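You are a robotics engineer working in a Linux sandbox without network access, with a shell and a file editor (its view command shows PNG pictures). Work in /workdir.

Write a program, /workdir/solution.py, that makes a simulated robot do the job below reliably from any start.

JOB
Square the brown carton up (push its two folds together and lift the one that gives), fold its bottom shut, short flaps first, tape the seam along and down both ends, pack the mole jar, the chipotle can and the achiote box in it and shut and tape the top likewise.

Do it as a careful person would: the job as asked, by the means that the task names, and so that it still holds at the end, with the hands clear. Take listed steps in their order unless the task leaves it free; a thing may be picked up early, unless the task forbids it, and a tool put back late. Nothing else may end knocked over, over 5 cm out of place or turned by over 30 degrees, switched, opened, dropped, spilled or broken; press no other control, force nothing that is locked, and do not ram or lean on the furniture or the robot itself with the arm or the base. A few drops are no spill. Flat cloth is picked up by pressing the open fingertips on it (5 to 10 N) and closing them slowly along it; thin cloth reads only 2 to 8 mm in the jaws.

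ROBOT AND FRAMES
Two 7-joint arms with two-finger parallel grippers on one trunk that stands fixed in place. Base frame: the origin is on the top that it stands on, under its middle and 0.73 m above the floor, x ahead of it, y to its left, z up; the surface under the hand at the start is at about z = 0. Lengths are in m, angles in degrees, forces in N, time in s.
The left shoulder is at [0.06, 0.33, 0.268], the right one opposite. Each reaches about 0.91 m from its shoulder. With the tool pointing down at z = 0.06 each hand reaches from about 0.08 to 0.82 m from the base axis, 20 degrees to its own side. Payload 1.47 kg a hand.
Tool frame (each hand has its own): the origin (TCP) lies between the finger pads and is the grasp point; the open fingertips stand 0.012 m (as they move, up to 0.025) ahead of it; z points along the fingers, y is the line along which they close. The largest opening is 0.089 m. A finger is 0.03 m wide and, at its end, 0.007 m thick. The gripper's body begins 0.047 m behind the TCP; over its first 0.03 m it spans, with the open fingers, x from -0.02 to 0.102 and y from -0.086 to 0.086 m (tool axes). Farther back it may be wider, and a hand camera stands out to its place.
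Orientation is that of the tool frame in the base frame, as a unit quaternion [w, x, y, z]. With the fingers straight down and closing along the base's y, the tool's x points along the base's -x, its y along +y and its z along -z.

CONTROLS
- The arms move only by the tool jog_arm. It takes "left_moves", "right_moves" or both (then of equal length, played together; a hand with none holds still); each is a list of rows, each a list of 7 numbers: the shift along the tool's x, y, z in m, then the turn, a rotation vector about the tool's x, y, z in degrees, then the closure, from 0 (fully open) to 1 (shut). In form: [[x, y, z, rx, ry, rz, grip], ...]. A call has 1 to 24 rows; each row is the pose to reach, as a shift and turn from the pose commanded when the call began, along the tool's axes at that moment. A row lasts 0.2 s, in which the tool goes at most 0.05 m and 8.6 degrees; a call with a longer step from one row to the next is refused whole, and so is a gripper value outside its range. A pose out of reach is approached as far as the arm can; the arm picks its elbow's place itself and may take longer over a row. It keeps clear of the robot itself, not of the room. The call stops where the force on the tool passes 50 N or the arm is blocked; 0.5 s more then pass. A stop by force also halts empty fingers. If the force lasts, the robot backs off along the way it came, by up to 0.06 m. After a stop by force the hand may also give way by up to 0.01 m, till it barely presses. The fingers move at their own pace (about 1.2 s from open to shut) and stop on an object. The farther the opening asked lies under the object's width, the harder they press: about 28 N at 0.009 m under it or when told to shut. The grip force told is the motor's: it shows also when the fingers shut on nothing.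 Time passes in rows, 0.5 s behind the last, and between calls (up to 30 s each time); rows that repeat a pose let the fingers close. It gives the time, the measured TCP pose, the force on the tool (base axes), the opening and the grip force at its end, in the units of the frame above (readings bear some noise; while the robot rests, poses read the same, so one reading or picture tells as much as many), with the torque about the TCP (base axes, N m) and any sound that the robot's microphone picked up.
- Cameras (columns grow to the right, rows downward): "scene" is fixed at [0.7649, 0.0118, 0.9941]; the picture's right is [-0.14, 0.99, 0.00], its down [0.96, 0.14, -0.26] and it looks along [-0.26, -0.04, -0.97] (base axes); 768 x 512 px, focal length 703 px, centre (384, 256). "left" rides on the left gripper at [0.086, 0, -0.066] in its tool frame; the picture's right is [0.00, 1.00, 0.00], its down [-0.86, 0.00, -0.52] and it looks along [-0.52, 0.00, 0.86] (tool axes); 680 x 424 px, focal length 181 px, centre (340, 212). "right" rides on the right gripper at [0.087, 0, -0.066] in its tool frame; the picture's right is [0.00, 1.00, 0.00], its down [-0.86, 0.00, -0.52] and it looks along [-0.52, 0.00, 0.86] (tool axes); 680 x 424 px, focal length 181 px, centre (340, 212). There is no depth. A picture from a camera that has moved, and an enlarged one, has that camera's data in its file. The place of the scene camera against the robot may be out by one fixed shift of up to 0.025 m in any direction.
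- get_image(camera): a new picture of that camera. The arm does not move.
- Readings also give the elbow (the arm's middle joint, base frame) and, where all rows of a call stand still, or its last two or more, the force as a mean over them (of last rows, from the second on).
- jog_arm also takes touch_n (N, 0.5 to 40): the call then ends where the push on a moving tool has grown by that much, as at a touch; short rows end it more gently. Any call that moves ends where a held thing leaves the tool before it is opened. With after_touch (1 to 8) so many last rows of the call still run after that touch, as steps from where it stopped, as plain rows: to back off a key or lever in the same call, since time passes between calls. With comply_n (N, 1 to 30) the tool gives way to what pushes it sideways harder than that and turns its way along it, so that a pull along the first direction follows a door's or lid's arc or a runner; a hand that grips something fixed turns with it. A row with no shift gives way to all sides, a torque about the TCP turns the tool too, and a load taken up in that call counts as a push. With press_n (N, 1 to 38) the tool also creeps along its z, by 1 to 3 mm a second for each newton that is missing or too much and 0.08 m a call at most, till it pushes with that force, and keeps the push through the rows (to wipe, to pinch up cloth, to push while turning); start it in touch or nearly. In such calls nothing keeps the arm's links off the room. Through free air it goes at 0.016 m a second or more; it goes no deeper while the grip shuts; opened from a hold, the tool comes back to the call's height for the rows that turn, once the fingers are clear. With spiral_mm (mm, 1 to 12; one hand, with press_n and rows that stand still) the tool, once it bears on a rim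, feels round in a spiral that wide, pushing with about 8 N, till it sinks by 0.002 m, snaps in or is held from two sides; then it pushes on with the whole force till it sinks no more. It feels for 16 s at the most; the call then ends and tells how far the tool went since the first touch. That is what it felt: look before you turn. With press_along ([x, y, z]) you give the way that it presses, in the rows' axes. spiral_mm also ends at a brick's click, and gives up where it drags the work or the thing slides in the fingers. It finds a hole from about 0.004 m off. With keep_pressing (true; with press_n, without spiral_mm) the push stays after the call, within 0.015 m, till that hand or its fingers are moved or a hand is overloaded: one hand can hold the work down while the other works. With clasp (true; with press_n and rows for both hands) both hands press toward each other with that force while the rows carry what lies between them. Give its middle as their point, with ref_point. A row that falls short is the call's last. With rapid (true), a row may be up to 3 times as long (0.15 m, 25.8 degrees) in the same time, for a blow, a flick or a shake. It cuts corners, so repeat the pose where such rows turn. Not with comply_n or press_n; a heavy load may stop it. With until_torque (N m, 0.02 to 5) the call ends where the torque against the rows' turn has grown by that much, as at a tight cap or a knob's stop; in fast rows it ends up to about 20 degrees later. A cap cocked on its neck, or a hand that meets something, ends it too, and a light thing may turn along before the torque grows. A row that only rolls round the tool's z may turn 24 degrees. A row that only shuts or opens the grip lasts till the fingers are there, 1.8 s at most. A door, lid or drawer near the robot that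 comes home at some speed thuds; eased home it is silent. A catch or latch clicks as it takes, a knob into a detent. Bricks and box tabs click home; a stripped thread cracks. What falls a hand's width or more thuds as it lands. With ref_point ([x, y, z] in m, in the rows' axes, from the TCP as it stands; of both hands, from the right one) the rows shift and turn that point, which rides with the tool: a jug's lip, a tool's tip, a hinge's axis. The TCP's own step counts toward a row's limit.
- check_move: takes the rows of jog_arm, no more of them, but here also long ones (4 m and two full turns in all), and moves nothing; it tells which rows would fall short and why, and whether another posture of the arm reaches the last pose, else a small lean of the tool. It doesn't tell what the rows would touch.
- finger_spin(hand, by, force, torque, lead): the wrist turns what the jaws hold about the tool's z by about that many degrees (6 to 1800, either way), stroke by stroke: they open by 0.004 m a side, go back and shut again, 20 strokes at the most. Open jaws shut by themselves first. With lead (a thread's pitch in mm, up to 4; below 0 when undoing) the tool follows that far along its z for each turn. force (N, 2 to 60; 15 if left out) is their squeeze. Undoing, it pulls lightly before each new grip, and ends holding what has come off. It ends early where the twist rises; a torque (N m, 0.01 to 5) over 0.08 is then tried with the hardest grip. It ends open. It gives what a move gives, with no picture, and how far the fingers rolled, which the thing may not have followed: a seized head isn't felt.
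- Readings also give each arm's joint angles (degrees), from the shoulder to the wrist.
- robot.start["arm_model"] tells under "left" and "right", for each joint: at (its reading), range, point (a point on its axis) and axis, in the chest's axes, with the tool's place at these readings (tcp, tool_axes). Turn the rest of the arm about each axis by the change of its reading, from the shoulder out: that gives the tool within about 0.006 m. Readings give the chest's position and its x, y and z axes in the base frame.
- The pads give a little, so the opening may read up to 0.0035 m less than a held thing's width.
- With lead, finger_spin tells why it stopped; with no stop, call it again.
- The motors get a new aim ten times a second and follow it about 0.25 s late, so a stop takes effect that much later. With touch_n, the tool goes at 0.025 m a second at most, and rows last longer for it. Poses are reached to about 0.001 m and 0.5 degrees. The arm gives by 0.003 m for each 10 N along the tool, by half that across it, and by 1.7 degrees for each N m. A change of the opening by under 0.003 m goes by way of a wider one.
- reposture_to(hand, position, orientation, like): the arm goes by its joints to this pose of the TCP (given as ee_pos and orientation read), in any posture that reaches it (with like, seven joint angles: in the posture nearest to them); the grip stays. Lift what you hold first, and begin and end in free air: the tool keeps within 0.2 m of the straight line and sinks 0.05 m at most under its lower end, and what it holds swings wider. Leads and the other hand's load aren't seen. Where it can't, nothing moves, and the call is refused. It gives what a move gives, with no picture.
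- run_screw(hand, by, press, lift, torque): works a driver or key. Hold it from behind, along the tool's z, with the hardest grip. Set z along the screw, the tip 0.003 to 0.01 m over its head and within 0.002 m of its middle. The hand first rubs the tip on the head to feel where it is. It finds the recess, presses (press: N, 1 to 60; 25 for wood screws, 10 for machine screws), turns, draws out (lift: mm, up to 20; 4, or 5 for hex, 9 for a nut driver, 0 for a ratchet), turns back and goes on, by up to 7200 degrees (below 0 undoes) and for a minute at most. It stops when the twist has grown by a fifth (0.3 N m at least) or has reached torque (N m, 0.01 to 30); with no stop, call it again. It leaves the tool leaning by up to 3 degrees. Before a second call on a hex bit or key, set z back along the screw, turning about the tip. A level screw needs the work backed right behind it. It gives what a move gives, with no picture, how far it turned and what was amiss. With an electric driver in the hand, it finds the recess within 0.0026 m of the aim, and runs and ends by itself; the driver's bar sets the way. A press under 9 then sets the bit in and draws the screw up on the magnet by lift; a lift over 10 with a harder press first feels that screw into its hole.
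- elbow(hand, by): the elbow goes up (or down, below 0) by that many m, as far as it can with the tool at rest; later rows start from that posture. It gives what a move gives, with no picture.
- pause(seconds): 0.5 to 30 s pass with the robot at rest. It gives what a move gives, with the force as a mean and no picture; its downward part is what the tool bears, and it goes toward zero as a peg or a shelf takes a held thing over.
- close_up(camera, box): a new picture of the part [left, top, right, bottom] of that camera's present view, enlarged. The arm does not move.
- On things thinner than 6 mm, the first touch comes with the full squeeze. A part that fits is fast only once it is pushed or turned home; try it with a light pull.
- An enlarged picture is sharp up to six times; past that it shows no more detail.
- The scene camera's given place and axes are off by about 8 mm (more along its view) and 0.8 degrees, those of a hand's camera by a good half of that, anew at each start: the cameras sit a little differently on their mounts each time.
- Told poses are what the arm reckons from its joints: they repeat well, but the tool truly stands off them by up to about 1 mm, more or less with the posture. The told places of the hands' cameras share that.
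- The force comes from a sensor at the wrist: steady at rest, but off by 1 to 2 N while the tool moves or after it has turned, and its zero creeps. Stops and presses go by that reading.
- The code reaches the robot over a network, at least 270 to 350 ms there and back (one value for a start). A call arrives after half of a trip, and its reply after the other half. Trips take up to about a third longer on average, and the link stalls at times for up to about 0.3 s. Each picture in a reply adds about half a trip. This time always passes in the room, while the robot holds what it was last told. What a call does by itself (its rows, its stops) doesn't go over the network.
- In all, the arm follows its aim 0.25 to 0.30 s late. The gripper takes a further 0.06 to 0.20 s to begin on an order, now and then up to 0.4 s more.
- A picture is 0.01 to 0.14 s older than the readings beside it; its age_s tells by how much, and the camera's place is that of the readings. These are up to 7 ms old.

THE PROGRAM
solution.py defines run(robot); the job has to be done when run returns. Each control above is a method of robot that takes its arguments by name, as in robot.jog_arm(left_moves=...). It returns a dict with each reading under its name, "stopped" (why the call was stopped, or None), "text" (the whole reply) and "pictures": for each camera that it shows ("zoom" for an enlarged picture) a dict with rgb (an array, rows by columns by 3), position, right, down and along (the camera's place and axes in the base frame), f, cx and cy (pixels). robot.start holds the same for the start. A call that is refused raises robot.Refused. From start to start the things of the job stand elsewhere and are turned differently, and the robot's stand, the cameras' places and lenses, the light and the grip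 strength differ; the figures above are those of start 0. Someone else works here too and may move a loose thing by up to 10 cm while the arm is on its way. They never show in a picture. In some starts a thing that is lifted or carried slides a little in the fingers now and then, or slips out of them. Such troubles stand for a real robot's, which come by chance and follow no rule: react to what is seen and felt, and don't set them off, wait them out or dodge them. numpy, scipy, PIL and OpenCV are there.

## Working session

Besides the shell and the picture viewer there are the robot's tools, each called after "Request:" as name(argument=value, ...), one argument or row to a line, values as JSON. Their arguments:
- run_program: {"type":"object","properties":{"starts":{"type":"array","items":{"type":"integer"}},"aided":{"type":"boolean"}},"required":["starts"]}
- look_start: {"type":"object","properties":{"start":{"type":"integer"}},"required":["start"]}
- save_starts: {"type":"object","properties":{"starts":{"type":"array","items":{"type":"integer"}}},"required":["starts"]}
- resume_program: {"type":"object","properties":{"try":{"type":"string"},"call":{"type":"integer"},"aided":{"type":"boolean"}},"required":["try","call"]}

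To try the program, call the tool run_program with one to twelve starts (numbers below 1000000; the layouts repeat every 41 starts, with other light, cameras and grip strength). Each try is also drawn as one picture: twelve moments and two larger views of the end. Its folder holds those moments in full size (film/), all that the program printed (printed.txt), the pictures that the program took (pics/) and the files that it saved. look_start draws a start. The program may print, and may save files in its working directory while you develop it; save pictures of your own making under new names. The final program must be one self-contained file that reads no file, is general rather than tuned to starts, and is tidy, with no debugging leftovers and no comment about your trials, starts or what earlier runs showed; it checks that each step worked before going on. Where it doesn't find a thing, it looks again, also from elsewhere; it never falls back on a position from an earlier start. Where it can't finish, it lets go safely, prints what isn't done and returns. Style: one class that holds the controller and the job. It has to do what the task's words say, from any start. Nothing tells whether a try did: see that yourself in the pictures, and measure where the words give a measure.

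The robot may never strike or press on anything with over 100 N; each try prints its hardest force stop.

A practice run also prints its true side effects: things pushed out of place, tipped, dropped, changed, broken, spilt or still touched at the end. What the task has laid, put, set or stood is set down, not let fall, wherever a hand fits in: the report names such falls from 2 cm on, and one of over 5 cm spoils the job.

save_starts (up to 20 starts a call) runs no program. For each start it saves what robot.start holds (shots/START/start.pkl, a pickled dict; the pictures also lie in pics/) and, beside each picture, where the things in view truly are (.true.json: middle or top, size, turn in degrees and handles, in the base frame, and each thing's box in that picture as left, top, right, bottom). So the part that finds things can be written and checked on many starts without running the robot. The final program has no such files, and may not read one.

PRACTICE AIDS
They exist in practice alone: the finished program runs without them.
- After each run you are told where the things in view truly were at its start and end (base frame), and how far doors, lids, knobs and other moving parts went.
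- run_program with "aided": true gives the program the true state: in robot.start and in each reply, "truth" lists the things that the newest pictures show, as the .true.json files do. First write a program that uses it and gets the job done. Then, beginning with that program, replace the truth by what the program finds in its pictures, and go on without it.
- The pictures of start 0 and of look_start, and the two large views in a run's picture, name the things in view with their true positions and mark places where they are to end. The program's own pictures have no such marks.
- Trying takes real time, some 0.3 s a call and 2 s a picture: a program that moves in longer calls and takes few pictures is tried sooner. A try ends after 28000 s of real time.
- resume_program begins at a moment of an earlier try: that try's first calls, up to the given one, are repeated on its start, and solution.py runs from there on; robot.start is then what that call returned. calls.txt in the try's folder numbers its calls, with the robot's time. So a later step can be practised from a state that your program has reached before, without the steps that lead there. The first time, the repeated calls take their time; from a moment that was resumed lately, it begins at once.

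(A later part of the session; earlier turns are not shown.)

View /workdir/runs/064_start240996/film.png

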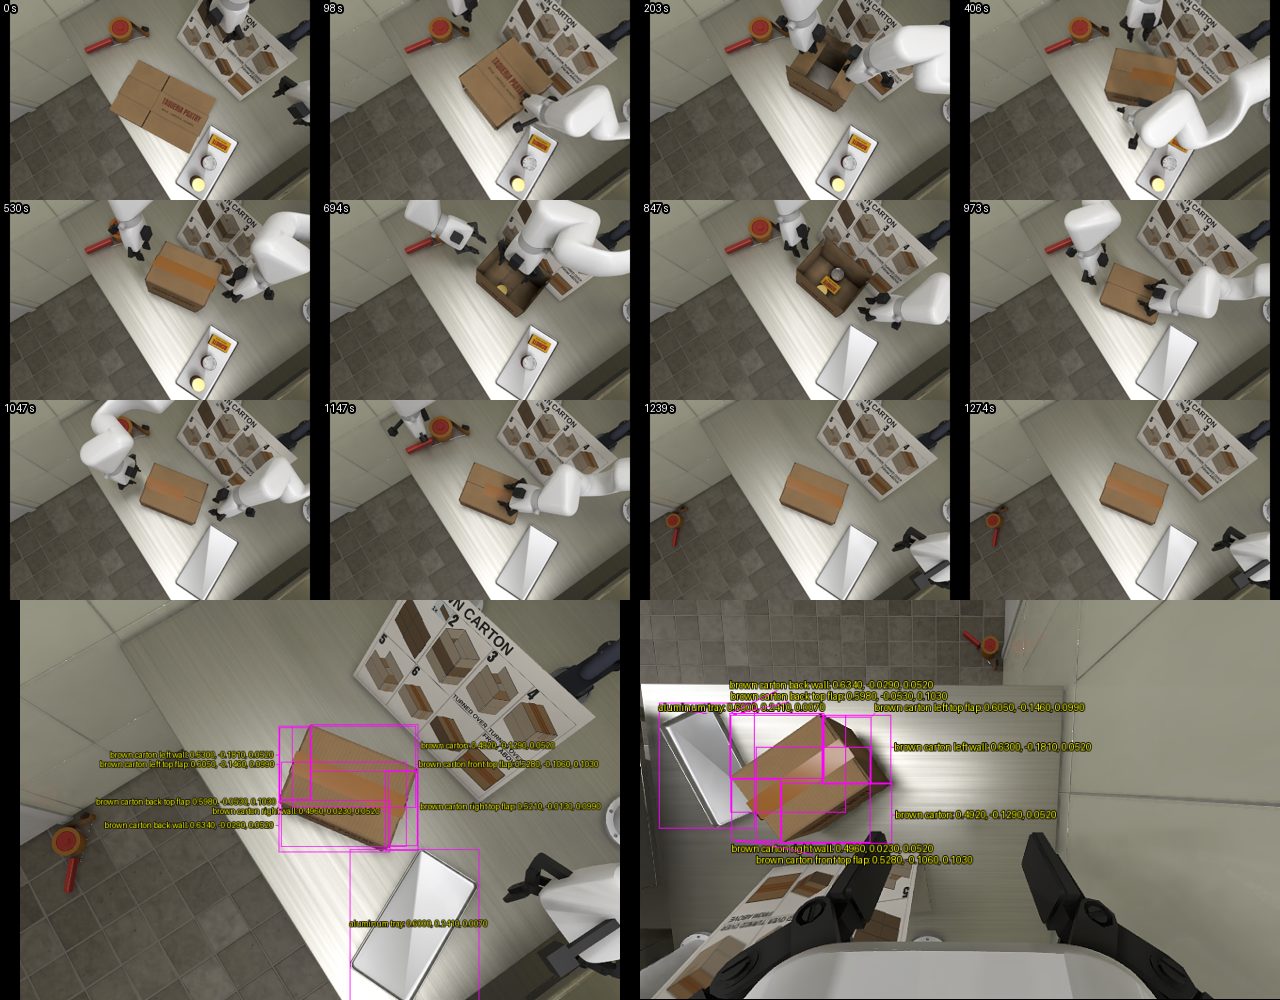

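```bash
cd /workdir; ls runs | tr '\n' ' ' | sed 's/_start/:/g' | cut -c1-2500; echo; cat dev/inhand.py; python3 - <<'E'
import sys,glob; sys.path.insert(0,'/workdir/dev')
from lib import *
for run in sorted(glob.glob('runs/0[3-6]*')):
    if int(run[5:8])<39: continue
    try: L=readlog(run)
    except Exception as e: continue
    ks=sorted(L) if isinstance(L,dict) else range(len(L))
    for k in ks:
        if not L[k]: continue
        c,a,r=L[k]
        if 'right_gripper_width' not in r: continue
        if 'held thing' in (r.get('stopped') or '') and 'right hand' in r['stopped'] and 'left_moves' not in a:
            print(run[5:],k,c[:3],r['stopped'][8:18],len(a.get('right_moves',[])),r['right_gripper_width'],r['right_ee_pos'],r.get('heard'))
E
```

```text
004:0 005:0 006:27 007:27 008:27 009:27 010:27 011:27 012:27 013:27 014:27 015:27 016:27 017:27 018:27 019:27 020:27 021:27 022:27 023:27 024:27 025:27 026:27 027:27 028:27 029:27 030:27 031:27 032:27 033:27 034:27 035:27 036:27 037:27 038:27 039:1 039:2 039:27 039:3 040:2 040:3 040:4 040:5 040:6 040:7 040:8 040:9 041:3 041:4 041:5 041:9 042:9 043:0 043:10 043:11 043:6 043:7 043:8 044:10 045:12 046:13 046:14 046:15 046:16 046:18 046:30 047:12 047:16 047:30 048:16 049:16 050:16 051:16 052:16 053:12 054:19 054:20 054:21 054:22 054:23 054:24 055:25 055:26 055:28 055:29 055:30 055:31 055:32 055:33 056:16 056:2 056:34 056:35 056:36 056:37 056:39 056:40 057:17 057:38 058:345292 058:428364 058:602173 058:712047 058:847760 058:853532 058:885152 058:886928 058:910395 058:933758 059:933758 060:933758 061:933758 062:12 062:16 062:345292 062:933758 063:345292 064:240996 064:479539 064:604283 064:737560 064:852189 064:916386 

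"""inhand.py RUN...: slides of held things, and things that move while no hand is near (aided logs)."""
import sys; sys.path.insert(0,'/workdir/dev')
from lib import *
np.set_printoptions(precision=3,suppress=True)
for run in sys.argv[1:]:
    L=readlog(run if '/' in run else 'runs/'+run); held={}; last={}; out=[]; n=0
    for k,(c,a,r) in enumerate(L):
        if 'left_ee_pos' not in r: continue
        T={t['name']:t for t in r.get('truth',[])}
        for name in ('red tape gun','mole jar','chipotle can','achiote box'):
            if name not in T: continue
            h='right' if 'gun' in name else 'left'; w,x,y,z=r[h+'_orientation']; R=Rot.from_quat([x,y,z,w]).as_matrix(); P=np.array(T[name]['centre'])
            rel=R.T@(P-r[h+'_ee_pos']); near=np.linalg.norm(rel)<.09; grip=near and r[h+'_gripper_force']>12 and r[h+'_gripper_width']>.012
            nm=name.split()[-1]
            if grip and name not in held: held[name]=[rel,r['time'],P]; n+=1
            elif name in held:
                r0,t0,P0=held[name]
                if grip and np.linalg.norm(rel-r0)>.004: out.append('slide %s call %d +%.0fs %s'%(nm,k,r['time']-t0,np.round(1e3*(rel-r0)))); held[name][0]=rel
                if not grip:
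                    if r[h+'_gripper_force']>12: out.append('SLIP %s call %d +%.0fs hand %s -> %s'%(nm,k,r['time']-t0,np.array(r[h+'_ee_pos']),P))
                    del held[name]
            elif name in last and np.linalg.norm(P-last[name])>.015 and not ('brown carton inside' in T and np.linalg.norm((P-T['brown carton inside']['top'])[:2])<.1): out.append('moved %s call %d by %s hand %.2f off'%(nm,k,P-last[name],np.linalg.norm(rel)))
            last[name]=P
    print(run,n,'holds:','; '.join(out))
039_start2 572 rep (right han 0 0.0 [0.7372, -0.3899, 0.2296] None
039_start3 238 jog in row 7 ( 7 0.0 [0.5349, -0.3612, 0.1175] None
040_start9 142 jog in row 7 ( 7 0.0 [0.5759, -0.4287, 0.1161] None
041_start3 143 rep (right han 0 0.0 [0.5344, -0.3623, 0.137] None
047_start16 540 rep (right han 0 0.0 [0.6601, -0.196, 0.3296] None
048_start16 0 sta (right han 0 0.0 [0.6603, -0.196, 0.3295] None
049_start16 0 sta (right han 0 0.0 [0.6603, -0.196, 0.3295] None
050_start16 0 sta (right han 0 0.0 [0.6603, -0.196, 0.3295] None
051_start16 0 sta (right han 0 0.0 [0.6603, -0.196, 0.3295] None
052_start16 0 sta (right han 0 0.0 [0.6603, -0.196, 0.3295] None
052_start16 65 jog in row 5 ( 5 0.0 [0.6401, -0.1744, 0.359] snap
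055_start32 174 rep (right han 0 0.0 [0.5944, -0.394, 0.1354] None
055_start32 761 rep (right han 0 0.0 [0.5996, -0.415, 0.1369] None
056_start16 642 jog in row 9 ( 9 0.0 [0.6552, -0.381, 0.1208] None
062_start12 662 jog in row 13  17 0.0 [0.6726, -0.4188, 0.1753] None
062_start345292 189 jog in row 11  16 0.0 [0.6491, -0.3822, 0.2122] thud
064_start240996 653 jog in row 14  14 0.0 [0.6907, -0.2781, 0.2394] snap
```

```bash
cd /workdir; python3 - <<'E'
import sys,glob; sys.path.insert(0,'/workdir/dev')
from lib import *
L=readlog('runs/062_start345292')
for k in (162,166,170):
    r=L[k][2]; w,x,y,z=r['right_orientation']; R=Rot.from_quat([x,y,z,w]).as_matrix(); print(k,(R.T@r['right_wrist_force']).round(2),(R.T@r['right_torque']).round(3))
E
ls runs/062_start345292/pics | sed -n 1,200p | tr '\n' ' ' | grep -o '0[6-8][0-9]_right.png' | tr '\n' ' '; cat runs/052_start16/printed.txt runs/053_start12/printed.txt | cut -c1-160; ls runs/00[4-9]*/pics/*zoom*.png | head -20
```

```text
162 [ 0.2  -0.04  0.1 ] [-0.013 -0.018  0.01 ]
166 [0.29 0.03 4.5 ] [0.097 0.257 0.001]
170 [-3.76 -0.12  0.64] [-0.108 -0.118  0.052]
065_right.png 077_right.png 089_right.png drop -0.14 0.03: 598 tilt 93 yaw 68.0 h [0.645, -0.16, 0.244]
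[17] call 604: the tape gun is not to be seen as it should be (right_the_gun>find)
[17] call 607: the tape gun has slipped from the fingers (shift>go>move>settle>move>check_held)
[17] call 620: the fingers do not get round the tape gun (right_the_gun>fetch_gun>take)
[17] call 661: the tape gun has slipped from the fingers (grip>go>move>check_held)
drop -0.14 0.03: 662 tilt 90 yaw 86.0 h [0.629, -0.513, 0.032]
[17] call 675: the fingers do not get round the tape gun (right_the_gun>fetch_gun>take)
[17] call 688: the fingers do not get round the tape gun (right_the_gun>fetch_gun>take)
[17] call 701: the fingers do not get round the tape gun (right_the_gun>fetch_gun>take)
lost 703 tilt 90 yaw 86.0 h [0.629, -0.513, 0.032]
drop -0.15 -0.03: unseen
[6] call 181: the tape gun is not to be seen as it should be (right_the_gun>find)
[6] call 191: the tape gun is not to be seen as it should be (right_the_gun>find)
[6] call 201: the tape gun is not to be seen as it should be (right_the_gun>find)
lost unseen
runs/004_start0/pics/002_zoom.png
runs/004_start0/pics/003_zoom.png
runs/004_start0/pics/006_zoom.png
runs/004_start0/pics/012_zoom.png
runs/005_start0/pics/004_zoom.png
runs/005_start0/pics/008_zoom.png
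runs/005_start0/pics/012_zoom.png
runs/005_start0/pics/015_zoom.png
runs/005_start0/pics/020_zoom.png
runs/005_start0/pics/025_zoom.png
runs/005_start0/pics/028_zoom.png
runs/006_start27/pics/008_zoom.png
runs/006_start27/pics/011_zoom.png
runs/006_start27/pics/015_zoom.png
runs/007_start27/pics/008_zoom.png
runs/007_start27/pics/012_zoom.png
runs/007_start27/pics/015_zoom.png
```

```bash
cd /workdir; python3 mont.py 4 400 runs/005_start0/pics/*zoom.png runs/004_start0/pics/012_zoom.png
```

```text
(no output)
```

View /tmp/m.png

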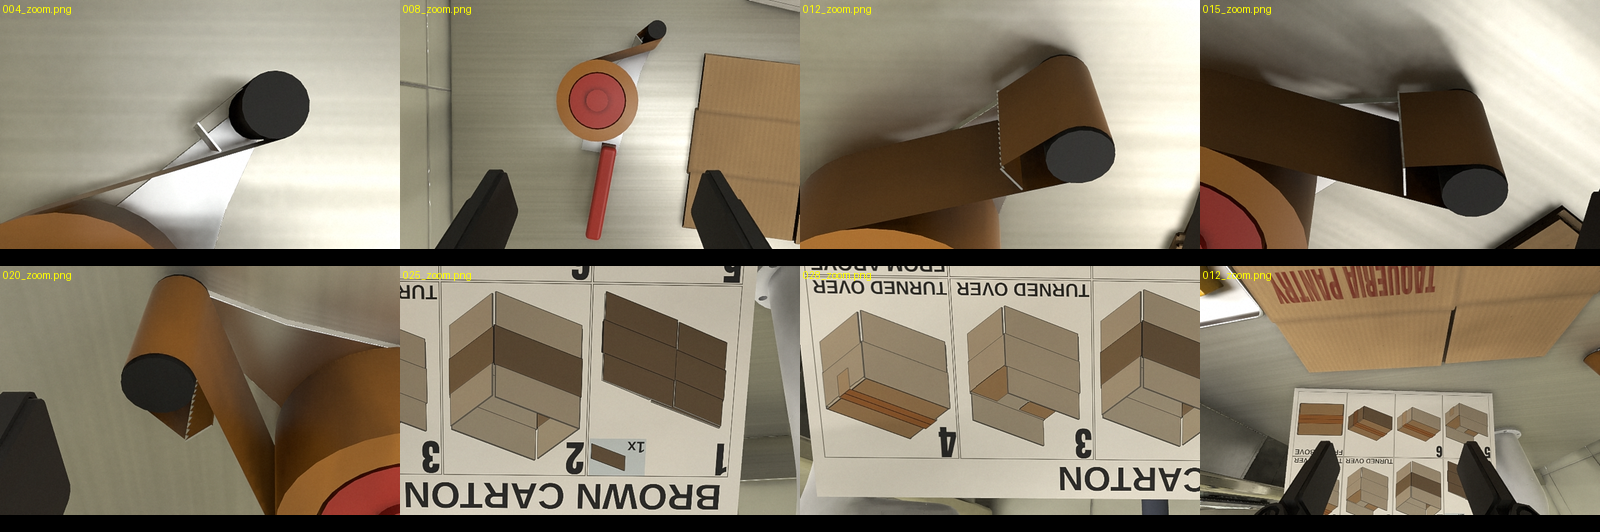

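```bash
cd /workdir; cat > dev/dropsim.py <<'E'
"""Own MuJoCo model of the gun falling out of the fingers. Frame: table edge at x=EDGE."""
import os; os.environ['OMP_NUM_THREADS']=os.environ['OPENBLAS_NUM_THREADS']='1'
import mujoco,numpy as np,sys
from scipy.spatial.transform import Rotation as Rot
exec(open('/workdir/src/a_geom.py').read()); END,FLANK=.124,.089; ROLLER=vec(-.191,-.033,.008); WALLS=-END-.012
def quat(R): return np.roll(Rot.from_matrix(R).as_quat(),1)
_M={}
def model(deck):
    if deck not in _M:
        P=[(.05,0.0),(.05,.035),(.13,.05),(.24,-.03),(.23,-.045),(.13,-.02)]
        verts=' '.join('%g %g %g'%(.045-e,n,z) for e,n in P for z in (.034,.037))
        _M[deck]=mujoco.MjModel.from_xml_string(f'''<mujoco><option timestep="0.002" cone="elliptic" impratio="5"/><default><geom solref="0.006 1" friction="0.5"/></default>
<asset><mesh name="p" vertex="{verts}"/></asset><worldbody>
<geom name="table" type="box" size=".6 .6 .02" pos="-.6 -.1 -.02"/><geom type="box" size="2 .05 1" pos="0 -.75 0"/>
<body name="gun"><freejoint/><geom name="h" type="box" size=".064 .011 .017" pos=".043 0 .008" mass=".08"/><geom type="cylinder" size=".053 .025" pos="-.084 .026 .008" mass=".27"/>
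<geom type="cylinder" size=".015 .004" pos="-.084 .026 -.017" mass=".001"/><geom name="roller" priority="1" type="cylinder" size=".012 .026" pos="-.188 -.034 .008" mass=".02"/><geom type="box" size=".002 .002 .025" pos="-.177 -.010 .008" mass=".003"/><geom type="mesh" mesh="p" mass=".05"/></body>
<body name="carton"><freejoint/><geom type="box" size="{END} {FLANK} {deck/2}" mass="{.12 if deck>.15 else .55}"/></body>
<body name="hand" mocap="true"><geom name="f1" priority="2" friction=".1" type="box" size=".015 .005 .035" pos="0 .022 -.012"/><geom name="f2" priority="2" friction=".1" type="box" size=".015 .005 .035" pos="0 -.022 -.012"/><geom type="box" size=".03 .06 .06" pos="0 0 -.107"/><geom type="box" size=".02 .022 .02" pos=".088 0 -.078"/></body>
</worldbody></mujoco>''')
    return _M[deck]
def drop(rows,k,deck,carton,edge,rng):
    """rows: hand poses every .2 s. Lets go at row k (float). Gives hub x - edge, y, z, flat-side up-ness."""
    m=model(deck); d=mujoco.MjData(m); off=vec(edge,0,0)
    m.geom_friction[:-4,0]=rng.uniform(.4,.9); m.geom('roller').friction[0]=rng.choice([.1,.1,.6]); m.geom_solref[:,1]=rng.uniform(.6,1)
    g=rng.uniform(.019,.028); m.geom('f1').pos[1]=g; m.geom('f2').pos[1]=-g
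    def at(t):
        t=min(t,len(rows)-1.0001); i=int(t); a,b=rows[i],rows[i+1]; s=t-i
        return a[0]+(b[0]-a[0])*s-off, a[1]@Rot.from_rotvec(s*Rot.from_matrix(a[1].T@b[1]).as_rotvec()).as_matrix()
    p,R=at(k); p2,R2=at(k+.05)
    d.qpos[:3]=p; d.qpos[3:7]=quat(R@rot(Y,rng.normal(0,2))); d.qvel[:3]=(p2-p)/.01; d.qvel[3:6]=Rot.from_matrix(R.T@R2).as_rotvec()/.01+rng.normal(0,.2,3)
    d.qpos[7:10]=carton[0]-edge,carton[1],deck/2; d.qpos[10:14]=quat(rot(UP,carton[2]))
    for n in range(110):
        if n<60: p,R=at(k+n*.1); p2=at(k+n*.1+.1)[0]; d.mocap_quat[0]=quat(R)
        else: p=p2
        for j in range(2): d.mocap_pos[0]=p+(p2-p)*j/2; mujoco.mj_step(m,d,5)
        if d.qpos[2]<-.1: break
    return np.r_[d.xipos[1],-d.xmat[1][8]]
def rows_of(path,step=.03,turn=7.5,wait=0):
    r=densify(path,step,turn); return r+[r[-1]]*int(round(wait/.2))
def roller_at(c,deck,s,h,lean=8,pitch=0,yaw=0,out=0):
    along=rot(UP,c[2])@X; across=np.cross(along,UP); R=rot(UP,yaw)@rot(along,pitch)@rot(across,lean)@frame(across,UP)
    return vec(c[0],c[1],deck+h)+s*along+out*across-R@ROLLER,R,1.
def survey(phases,deck,c,edge,reps=3,seed=0):
    """Seconds of each phase, and seconds in which a slip ends on the floor / not flat on the table."""
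    rng=np.random.default_rng(seed); out=[]
    for name,rows in phases:
        E=np.array([[drop(rows,k+rng.random(),deck,c,edge,rng) for _ in range(reps)] for k in range(len(rows)-1)])
        floor=E[...,2]<-.02; odd=~floor&((E[...,3]<.9)|(E[...,2]>.05))
        out.append((name,.2*len(E),.2*floor.mean(1).sum(),.2*odd.mean(1).sum(),''.join(str(int(9*f)) if f else '.' for f in floor.mean(1))))
    return out
def present(c,deck,edge):
    low=-.05 if deck<.15 else -.056; A=lambda *a,**k: roller_at(c,deck,*a,**k); w=WALLS
    home=vec(edge-.17,-.46,.117),frame(-UP,X),1.; start=A(w-.04,low)
    return [('go',rows_of([home,start],wait=1.2)),('near',rows_of([start,A(w-.005,low)],.015,wait=1.5)),
      ('hop',rows_of([A(w-.001,-.011)]+[A(w+a,b) for a,b in ((-.006,-.008),(0,.026),(.024,.025),(.028,.017))],.012,wait=1.5)),
      ('back',rows_of([A(.035,.013),A(.045,.055),A(w-.045,.05),start],wait=1)),('home',rows_of([start,moved(home,.02*UP)]))]
def show(a):
    f,c,deck,edge=a; o=survey(f(c,deck,edge),deck,c,edge)
    return '%s %s deck %.2f: floor %.1f s, odd %.1f s of %.1f\n   '%(f.__name__,c,deck,sum(x[2] for x in o),sum(x[3] for x in o),sum(x[1] for x in o))+'  '.join(x[0]+' '+x[4] for x in o)
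CASES=[((.53,-.06,122),.189,.83),((.54,0,97),.189,.78),((.565,-.08,123),.105,.83),((.56,0,115),.105,.73)]
def main(*fs,cases=CASES):
    from multiprocessing import Pool
    for o in Pool(2).imap(show,[(f,*c) for f in fs for c in cases]): print(o,flush=True)
if __name__=='__main__': main(present)
E
time python3 dev/dropsim.py
```

```text
present (0.53, -0.06, 122) deck 0.19: floor 2.1 s, odd 8.7 s of 15.6
   go ........6.6.63.3.6.  near 3........3.  hop 6..99...........  back .......693.3..63..3  home .3...........
present (0.54, 0, 97) deck 0.19: floor 0.4 s, odd 10.3 s of 15.6
   go ........3.6........  near ...........  hop ...3............  back ...33..............  home .............
present (0.565, -0.08, 123) deck 0.10: floor 1.6 s, odd 9.9 s of 15.6
   go ........3.9......3.  near .......3...  hop 3..3............  back .....336963...333..  home 36...........
present (0.56, 0, 115) deck 0.10: floor 2.5 s, odd 9.4 s of 15.6
   go ........6.9......3.  near .......3...  hop 3..3............  back ..336336996...333..  home 996.3........
real	0m22.366s
user	0m43.165s
sys	0m0.146s
```

```bash
cd /workdir; cat > /tmp/d.py <<'E'
import sys; sys.path.insert(0,'/workdir/dev')
from dropsim import *
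def cell(a):
    (s,h),lean,pitch=a; rng=np.random.default_rng(1); o=[]
    for c,deck,edge in (((.54,-.03,120),.189,.79),((.56,-.03,120),.105,.78)):
        E=[]
        for _ in range(14):
            cc=(c[0]+rng.normal(0,.015),c[1],c[2]+rng.normal(0,3)); P=roller_at(cc,deck,s+rng.normal(0,.004 if s<-.13 else .03),h,lean,pitch,out=-.13*sin(max(pitch,0))*(h>0))
            E.append(drop([P,P],0,deck,cc,edge,rng))
        E=np.array(E); f=E[:,2]<-.02; o.append('%2d/%2d'%(f.sum(),(~f&((E[:,3]<.9)|(E[:,2]>.05))).sum()))
    return ' '.join(o)
from multiprocessing import Pool
P=Pool(2); print(roller_at((0,0,90),0,0,0,0,30)[1].round(2))
for w in ((WALLS-.02,-.053),(WALLS-.03,.04),(-.04,.025),(-.04,.055)):
    print(w)
    for lean in (8,-7,-23,-38):
        print('  lean %3d:'%lean,' | '.join(P.map(cell,[(w,lean,p) for p in (-8,0,25,50,80)])),flush=True)
E
time python3 /tmp/d.py
```

```text
[[ 0.5  -0.    0.87]
 [-0.   -1.   -0.  ]
 [ 0.87  0.   -0.5 ]]
(-0.156, -0.053)
  lean   8:  0/10  0/14 |  6/ 8  0/14 | 14/ 0  8/ 0 | 14/ 0 12/ 0 |  3/ 6 11/ 0
  lean  -7:  5/ 9  3/11 |  8/ 6  0/14 | 14/ 0  5/ 5 | 13/ 0  7/ 0 |  0/ 5  3/ 0
  lean -23:  8/ 5  6/ 8 |  8/ 6  1/13 | 12/ 1  5/ 2 |  4/ 1  3/ 0 |  0/ 0  2/ 0
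  lean -38: 11/ 2  3/ 7 |  8/ 5  2/ 8 |  9/ 1  4/ 1 |  3/ 5  3/ 7 |  7/ 0  7/ 0
(-0.166, 0.04)
  lean   8:  9/ 1  9/ 4 |  8/ 6  9/ 5 | 13/ 1 14/ 0 | 10/ 0  5/ 1 |  0/11  0/10
  lean  -7:  6/ 7 10/ 4 |  7/ 7 10/ 4 | 12/ 2 14/ 0 |  1/ 1  0/ 1 |  0/10  0/ 2
  lean -23:  7/ 5 10/ 4 |  8/ 6  7/ 7 | 14/ 0 13/ 0 | 12/ 1  3/ 0 |  8/ 6  3/ 7
  lean -38:  8/ 6 10/ 4 |  6/ 6  7/ 7 | 13/ 0 11/ 0 | 13/ 1 11/ 1 |  0/14  0/14
(-0.04, 0.025)
  lean   8:  1/13  0/14 |  0/14  0/14 | 10/ 3  3/10 |  3/11  3/11 |  0/14  0/14
  lean  -7:  1/ 8  1/12 |  0/14  0/14 |  9/ 4  1/ 9 |  4/ 9  2/12 |  0/14  0/14
  lean -23:  8/ 4  1/11 |  0/14  0/14 |  5/ 9  3/11 |  3/11  0/14 |  0/14  0/14
  lean -38:  2/11  2/10 |  5/ 8  2/10 |  7/ 7  2/12 |  0/14  0/14 |  0/14  0/14
(-0.04, 0.055)
  lean   8:  2/11  0/12 |  0/13  0/11 |  7/ 6  4/ 9 |  4/10  3/11 |  0/14  1/13
  lean  -7:  2/ 7  1/12 |  1/13  0/14 |  8/ 6  3/11 |  9/ 5  3/11 |  0/14  0/14
  lean -23:  0/ 8  5/ 5 |  0/13  0/14 |  5/ 9  4/ 9 |  7/ 7  1/12 |  0/14  0/14
  lean -38:  2/ 6  1/11 |  4/ 9  3/ 9 |  5/ 8  3/10 |  6/ 8  0/14 |  0/14  0/14
real	0m53.370s
user	1m29.838s
sys	0m0.169s
```

```bash
cd /workdir; sed -i 's/for n in range(110):/for n in range(140):/; s/if n<60:/if n<110:/; s/        if d.qpos\[2\]<-.1: break/        if d.qpos[2]<-.1 or n>15 and d.xipos[1][2]<.06 and np.abs(d.qvel[:6]).max()<.02: break/' dev/dropsim.py; python3 - <<'E'
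s=open('/workdir/dev/dropsim.py').read()
i=s.index('def survey'); j=s.index('def show')
s=s[:i]+'''def survey(phases,deck,c,edge,reps=3,seed=0):
    """Seconds of each phase, and seconds in which a slip ends on the floor / not flat on the table."""
    rng=np.random.default_rng(seed); out=[]; allrows=[r for _,rows in phases for r in rows]; k0=0
    for name,rows in phases:
        if name[0]!='-':
            E=np.array([[drop(allrows,k0+k+rng.random(),deck,c,edge+rng.normal(0,.01),rng) for _ in range(reps)] for k in range(len(rows))])
            floor=E[...,2]<-.02; odd=~floor&((E[...,3]<.9)|(E[...,2]>.05))
            out.append((name,.2*len(E),.2*floor.mean(1).sum(),.2*odd.mean(1).sum(),''.join(str(int(9*f)) if f else 'o' if o>.5 else '.' for f,o in zip(floor.mean(1),odd.mean(1)))))
        k0+=len(rows)
    return out
def present(c,deck,edge):
    low=-.05 if deck<.15 else -.056; A=lambda *a,**k: roller_at(c,deck,*a,**k); w=WALLS
    home=vec(edge-.17,-.46,.117),frame(-UP,X),1.; start=A(w-.04,low)
    return [('go',rows_of([home,start],wait=1.)),('near',rows_of([start,A(w-.005,low)],.015,wait=1.3)),('-',[A(w,low)]*10),
      ('hop',rows_of([A(w-.001,-.011)]+[A(w+a,b) for a,b in ((-.006,-.008),(0,.026),(.024,.025),(.028,.017))],.012,wait=1.3)),('-',[A(w+.028,.013)]*10),
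      ('back',rows_of([A(.035,.013),A(.045,.055),A(w-.045,.05),start],wait=.8)),('home',rows_of([start,moved(home,.02*UP)]))]
'''+s[j:]
s=s.replace("CASES=[((.53,-.06,122),.189,.83),((.54,0,97),.189,.78),((.565,-.08,123),.105,.83),((.56,0,115),.105,.73)]","CASES=[((.54,-.03,118),.189,.80),((.54,0,97),.189,.75),((.565,-.05,123),.105,.81),((.56,0,115),.105,.74)]")
open('/workdir/dev/dropsim.py','w').write(s)
E
cat > /tmp/d.py <<'E'
import sys; sys.path.insert(0,'/workdir/dev')
from dropsim import *
class V:
    def __init__(s,**k): s.k=dict(dict(d=.04,b=0,psi=None,z=.03,hover=.025),**k); s.__name__=str(k)
    def __call__(s,c,deck,edge):
        k=s.k; low=-.05 if deck<.15 else -.056; A=lambda *a,**k: roller_at(c,deck,*a,**k); w=WALLS
        yaw=0 if k['psi'] is None else k['psi']-(c[2]-90)
        home=vec(edge-.17,-.46,.07),frame(-UP,X),1.
        st=A(w-k['d'],k['z']-deck,yaw=yaw,out=-k['b']); up=[]
        for ph in (75,60,45,30,15):
            R=st[1]@rot(Y,-ph) if (st[1]@rot(Y,-ph))[2,2]<0 else st[1]@rot(Y,ph)
            up.append((vec(*st[0][:2],k['z']+.02*sin(ph)-(R@ROLLER)[2]),R,1.))
        return [('go',rows_of([home,*up,st],wait=1.)),('near',rows_of([st,A(w-.012,low),A(w,low)],.03)),('-',[A(w,low)]*10),
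      ('hop',rows_of([A(w-.001,-.011)]+[A(w+a,b) for a,b in ((-.006,-.008),(0,.024),(.028,.017))],.02,wait=1.3)),('-',[A(w+.028,.013)]*10),
      ('back',rows_of([A(.035,.013),A(.035,k['hover']),A(w-.008,k['hover']),A(w-.02,max(-.1,.05-deck)),st],.04,wait=.8)),('home',rows_of([st,*up[::-1],home]))]
if __name__=='__main__': main(present,V(),V(psi=55),V(psi=55,b=.08))
E
time python3 /tmp/d.py
```

```text
present (0.54, -0.03, 118) deck 0.19: floor 2.8 s, odd 8.4 s of 15.4
   go .......33663663oo33  near 3o33o33oo3  hop 3oo3oo3oooooooo  back oo3o.33o.366o9oo6o3  home 6o333......o..
present (0.54, 0, 97) deck 0.19: floor 0.6 s, odd 9.5 s of 15.4
   go .......o336oo3ooooo  near ooo.oooooo  hop ooooooooooooooo  back o33ooo3o.oo.oooo3o.  home ooo...........
present (0.565, -0.05, 123) deck 0.10: floor 1.9 s, odd 8.9 s of 15.4
   go .........36333oooo3  near oooooooooo  hop ooooooooooooooo  back o3ooooo393o6o633o69  home 663...........
present (0.56, 0, 115) deck 0.10: floor 2.7 s, odd 8.5 s of 15.4
   go .........36333oooo3  near oooooooooo  hop ooooooooooooooo  back o6ooo6oo9336o699696  home 993o3.........
{} (0.54, -0.03, 118) deck 0.19: floor 2.4 s, odd 6.3 s of 15.6
   go ..............393ooooooo  near o3o33o  hop oo33o3oooooo  back o6669363o3oo33966  home 3.3................
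{} (0.54, 0, 97) deck 0.19: floor 1.3 s, odd 7.4 s of 15.6
   go ..............363ooooooo  near oooooo  hop oooooooooooo  back 3o3633ooooooo3966  home 3.3................
{} (0.565, -0.05, 123) deck 0.10: floor 1.9 s, odd 6.6 s of 14.8
   go ............33396ooooooo  near oooo  hop o3oooooooooo  back .ooo33oooo39999  home 663................
{} (0.56, 0, 115) deck 0.10: floor 2.0 s, odd 6.9 s of 15.2
   go .............3366oooooooo  near oooo  hop oooooooooooo  back ooo6oo3ooo39999  home 99.33...............
{'psi': 55} (0.54, -0.03, 118) deck 0.19: floor 2.1 s, odd 7.3 s of 16.0
   go ..............363ooooooo  near ooo33o  hop oo33o3oooooo  back oo3o9363o3o3ooo3669  home o93................
{'psi': 55} (0.54, 0, 97) deck 0.19: floor 1.3 s, odd 8.6 s of 17.6
   go ...............633ooooooo  near ooooooooo  hop oo3ooooooooo  back 63oo63oooooooooooo.636  home 363.................
{'psi': 55} (0.565, -0.05, 123) deck 0.10: floor 1.1 s, odd 7.2 s of 15.4
   go ..............363ooooooo  near ooooo  hop oooooooooooo  back ooo3oo3ooooo36.69  home .333...............
{'psi': 55} (0.56, 0, 115) deck 0.10: floor 1.1 s, odd 7.3 s of 16.6
   go ...............6396o.o33oo  near oooooo  hop oo3ooooooooo  back .oooo333ooooo...3o  home 33...................
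{'psi': 55, 'b': 0.08} (0.54, -0.03, 118) deck 0.19: floor 1.6 s, odd 7.2 s of 16.0
   go ...............63oo3oo3o  near o3o33o  hop oo33o3oooooo  back oo36.o63o3oo.oo3363  home o.3................
{'psi': 55, 'b': 0.08} (0.54, 0, 97) deck 0.19: floor 1.3 s, odd 8.9 s of 17.6
   go ...............3.3oooooo6  near ooooooooo  hop oo3ooooooooo  back 63o99oooooooooooooo6.6  home 33..................
{'psi': 55, 'b': 0.08} (0.565, -0.05, 123) deck 0.10: floor 1.8 s, odd 6.8 s of 15.4
   go ..............363o33o333  near o3ooo  hop oooooooooooo  back 3333.6933oooo3oo6  home .63o...............
{'psi': 55, 'b': 0.08} (0.56, 0, 115) deck 0.10: floor 2.2 s, odd 7.6 s of 15.8
   go ..............363333oo33  near oooooo  hop ooo3oooooooo  back 3333666993oooo36o3  home .3.3oo.............
real	1m34.554s
user	3m3.054s
sys	0m0.199s
```

```bash
cd /workdir; sed -n '/def strip_way/,/def face_the_end/p' src_058/e_job.py; cat runs/058_start885152/printed.txt runs/058_start345292/printed.txt runs/045_start12/printed.txt | cut -c1-150 | uniq
```

```text
    def strip_way(self, pose, _=None):
        wall = -END - ROLLER_RADIUS
        track = (wall - 0.03, 0.04), (wall - 0.011, -0.05 if self.upright else -0.056), (wall, 0.02), (0.035, 0.012), (0.06, 0.13)
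        return [{"right": self.roller_at(*w, pose)} for w in track]

    def roll(self, by, press, newtons, rest, give, most):
        """Presses the roller on the carton and rolls it on, as long as the carton is not pushed away."""
        if not self.press("right", press, newtons, rest, give, most):
            raise Trouble("the roller does not bear on the carton")
        self.shift("right", by, step=0.0045)
        print("roll", (self.force("right") - rest).round(1), len(self.sounds))  # DEV
        if (rest - self.force("right")) @ unit(by) > 4:
            self.shift("right", -0.01 * unit(by) - 0.01 * press)
            raise Trouble("the roller has caught on something")

    def lay_strip(self):
        """Rolls tape up the carton's right end and along the seam to past its middle, and draws the gun off."""
        (middle, along, _), steps = axes_of(self.pose["carton"], left=True), self.strip_way(self.pose["carton"])
        self.move(steps[:1])
        self.call("pause", seconds=0.5)
        rest, self.sounds = self.force("right"), []
        self.move(steps[1:2], step=0.015)
        for most in (0.04, 0.006):
            self.roll((0.0195 if self.upright else 0.0225) * UP, along, 5.1, rest, 0.002, most)
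        self.press("right", along, 5.1, rest, 0.002, 0.006)
        wall = (self.on_gun(ROLLER) - middle) @ along
        print("wall", wall + END + ROLLER_RADIUS)  # DEV
        self.go("right", self.roller_at(wall - 0.006, -0.008), self.roller_at(wall, 0.026), self.roller_at(wall + 0.028, 0.024), step=0.008)
        self.roll(0.04 * along, -UP, 7, rest, 0.0006, 0.035)
        if "rip" not in self.sounds:
            raise Trouble("no tape comes off the roll")
        self.let_go()
        for _ in range(2):
            self.roll(0.05 * along, -UP, 7, rest, 0.0006, 0.01)
        self.go("right", self.roller_at(0.035, 0.03), steps[-1]["right"], step=0.015)

    def face_the_end(self):
Trying to pack the achiote box: the achiote box has slipped from the fingers.
Trying to tape the second half of the top seam: the tape gun has slipped from the fingers.
The carton is packed, and taped shut at the bottom and the top.
Trying to tape the first half of the bottom seam: the tape gun has slipped from the fingers.
Trying to tape the first half of the bottom seam: the right arm has no room to work.
Not done: tape the first half of the bottom seam; turn the carton round; tape the second half of the bottom seam; lay it on its side; stand it upright
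Trying to tape the second half of the bottom seam: the tape gun has slipped from the fingers.
Trying to tape the second half of the bottom seam: the tape gun is not to be seen as it should be.
Not done: tape the second half of the bottom seam; lay it on its side; stand it upright; pack the mole jar; pack the chipotle can; pack the achiote bo
```

```bash
cd /workdir && ls && wc -l src/*.py && cp -r src src_064
```

```text
__pycache__
base.py
build.py
dev
exp.py
final_045.py
final_058.py
go.sh
last.sh
mont.py
pics
runs
shots
solution.py
src
src_039
src_041
src_046
src_055
src_058
start0
tab.py
  206 src/a_geom.py
  274 src/b_sight.py
  333 src/c_motion.py
  213 src/d_find.py
  569 src/e_job.py
  153 src/f_pack.py
 1748 total
```

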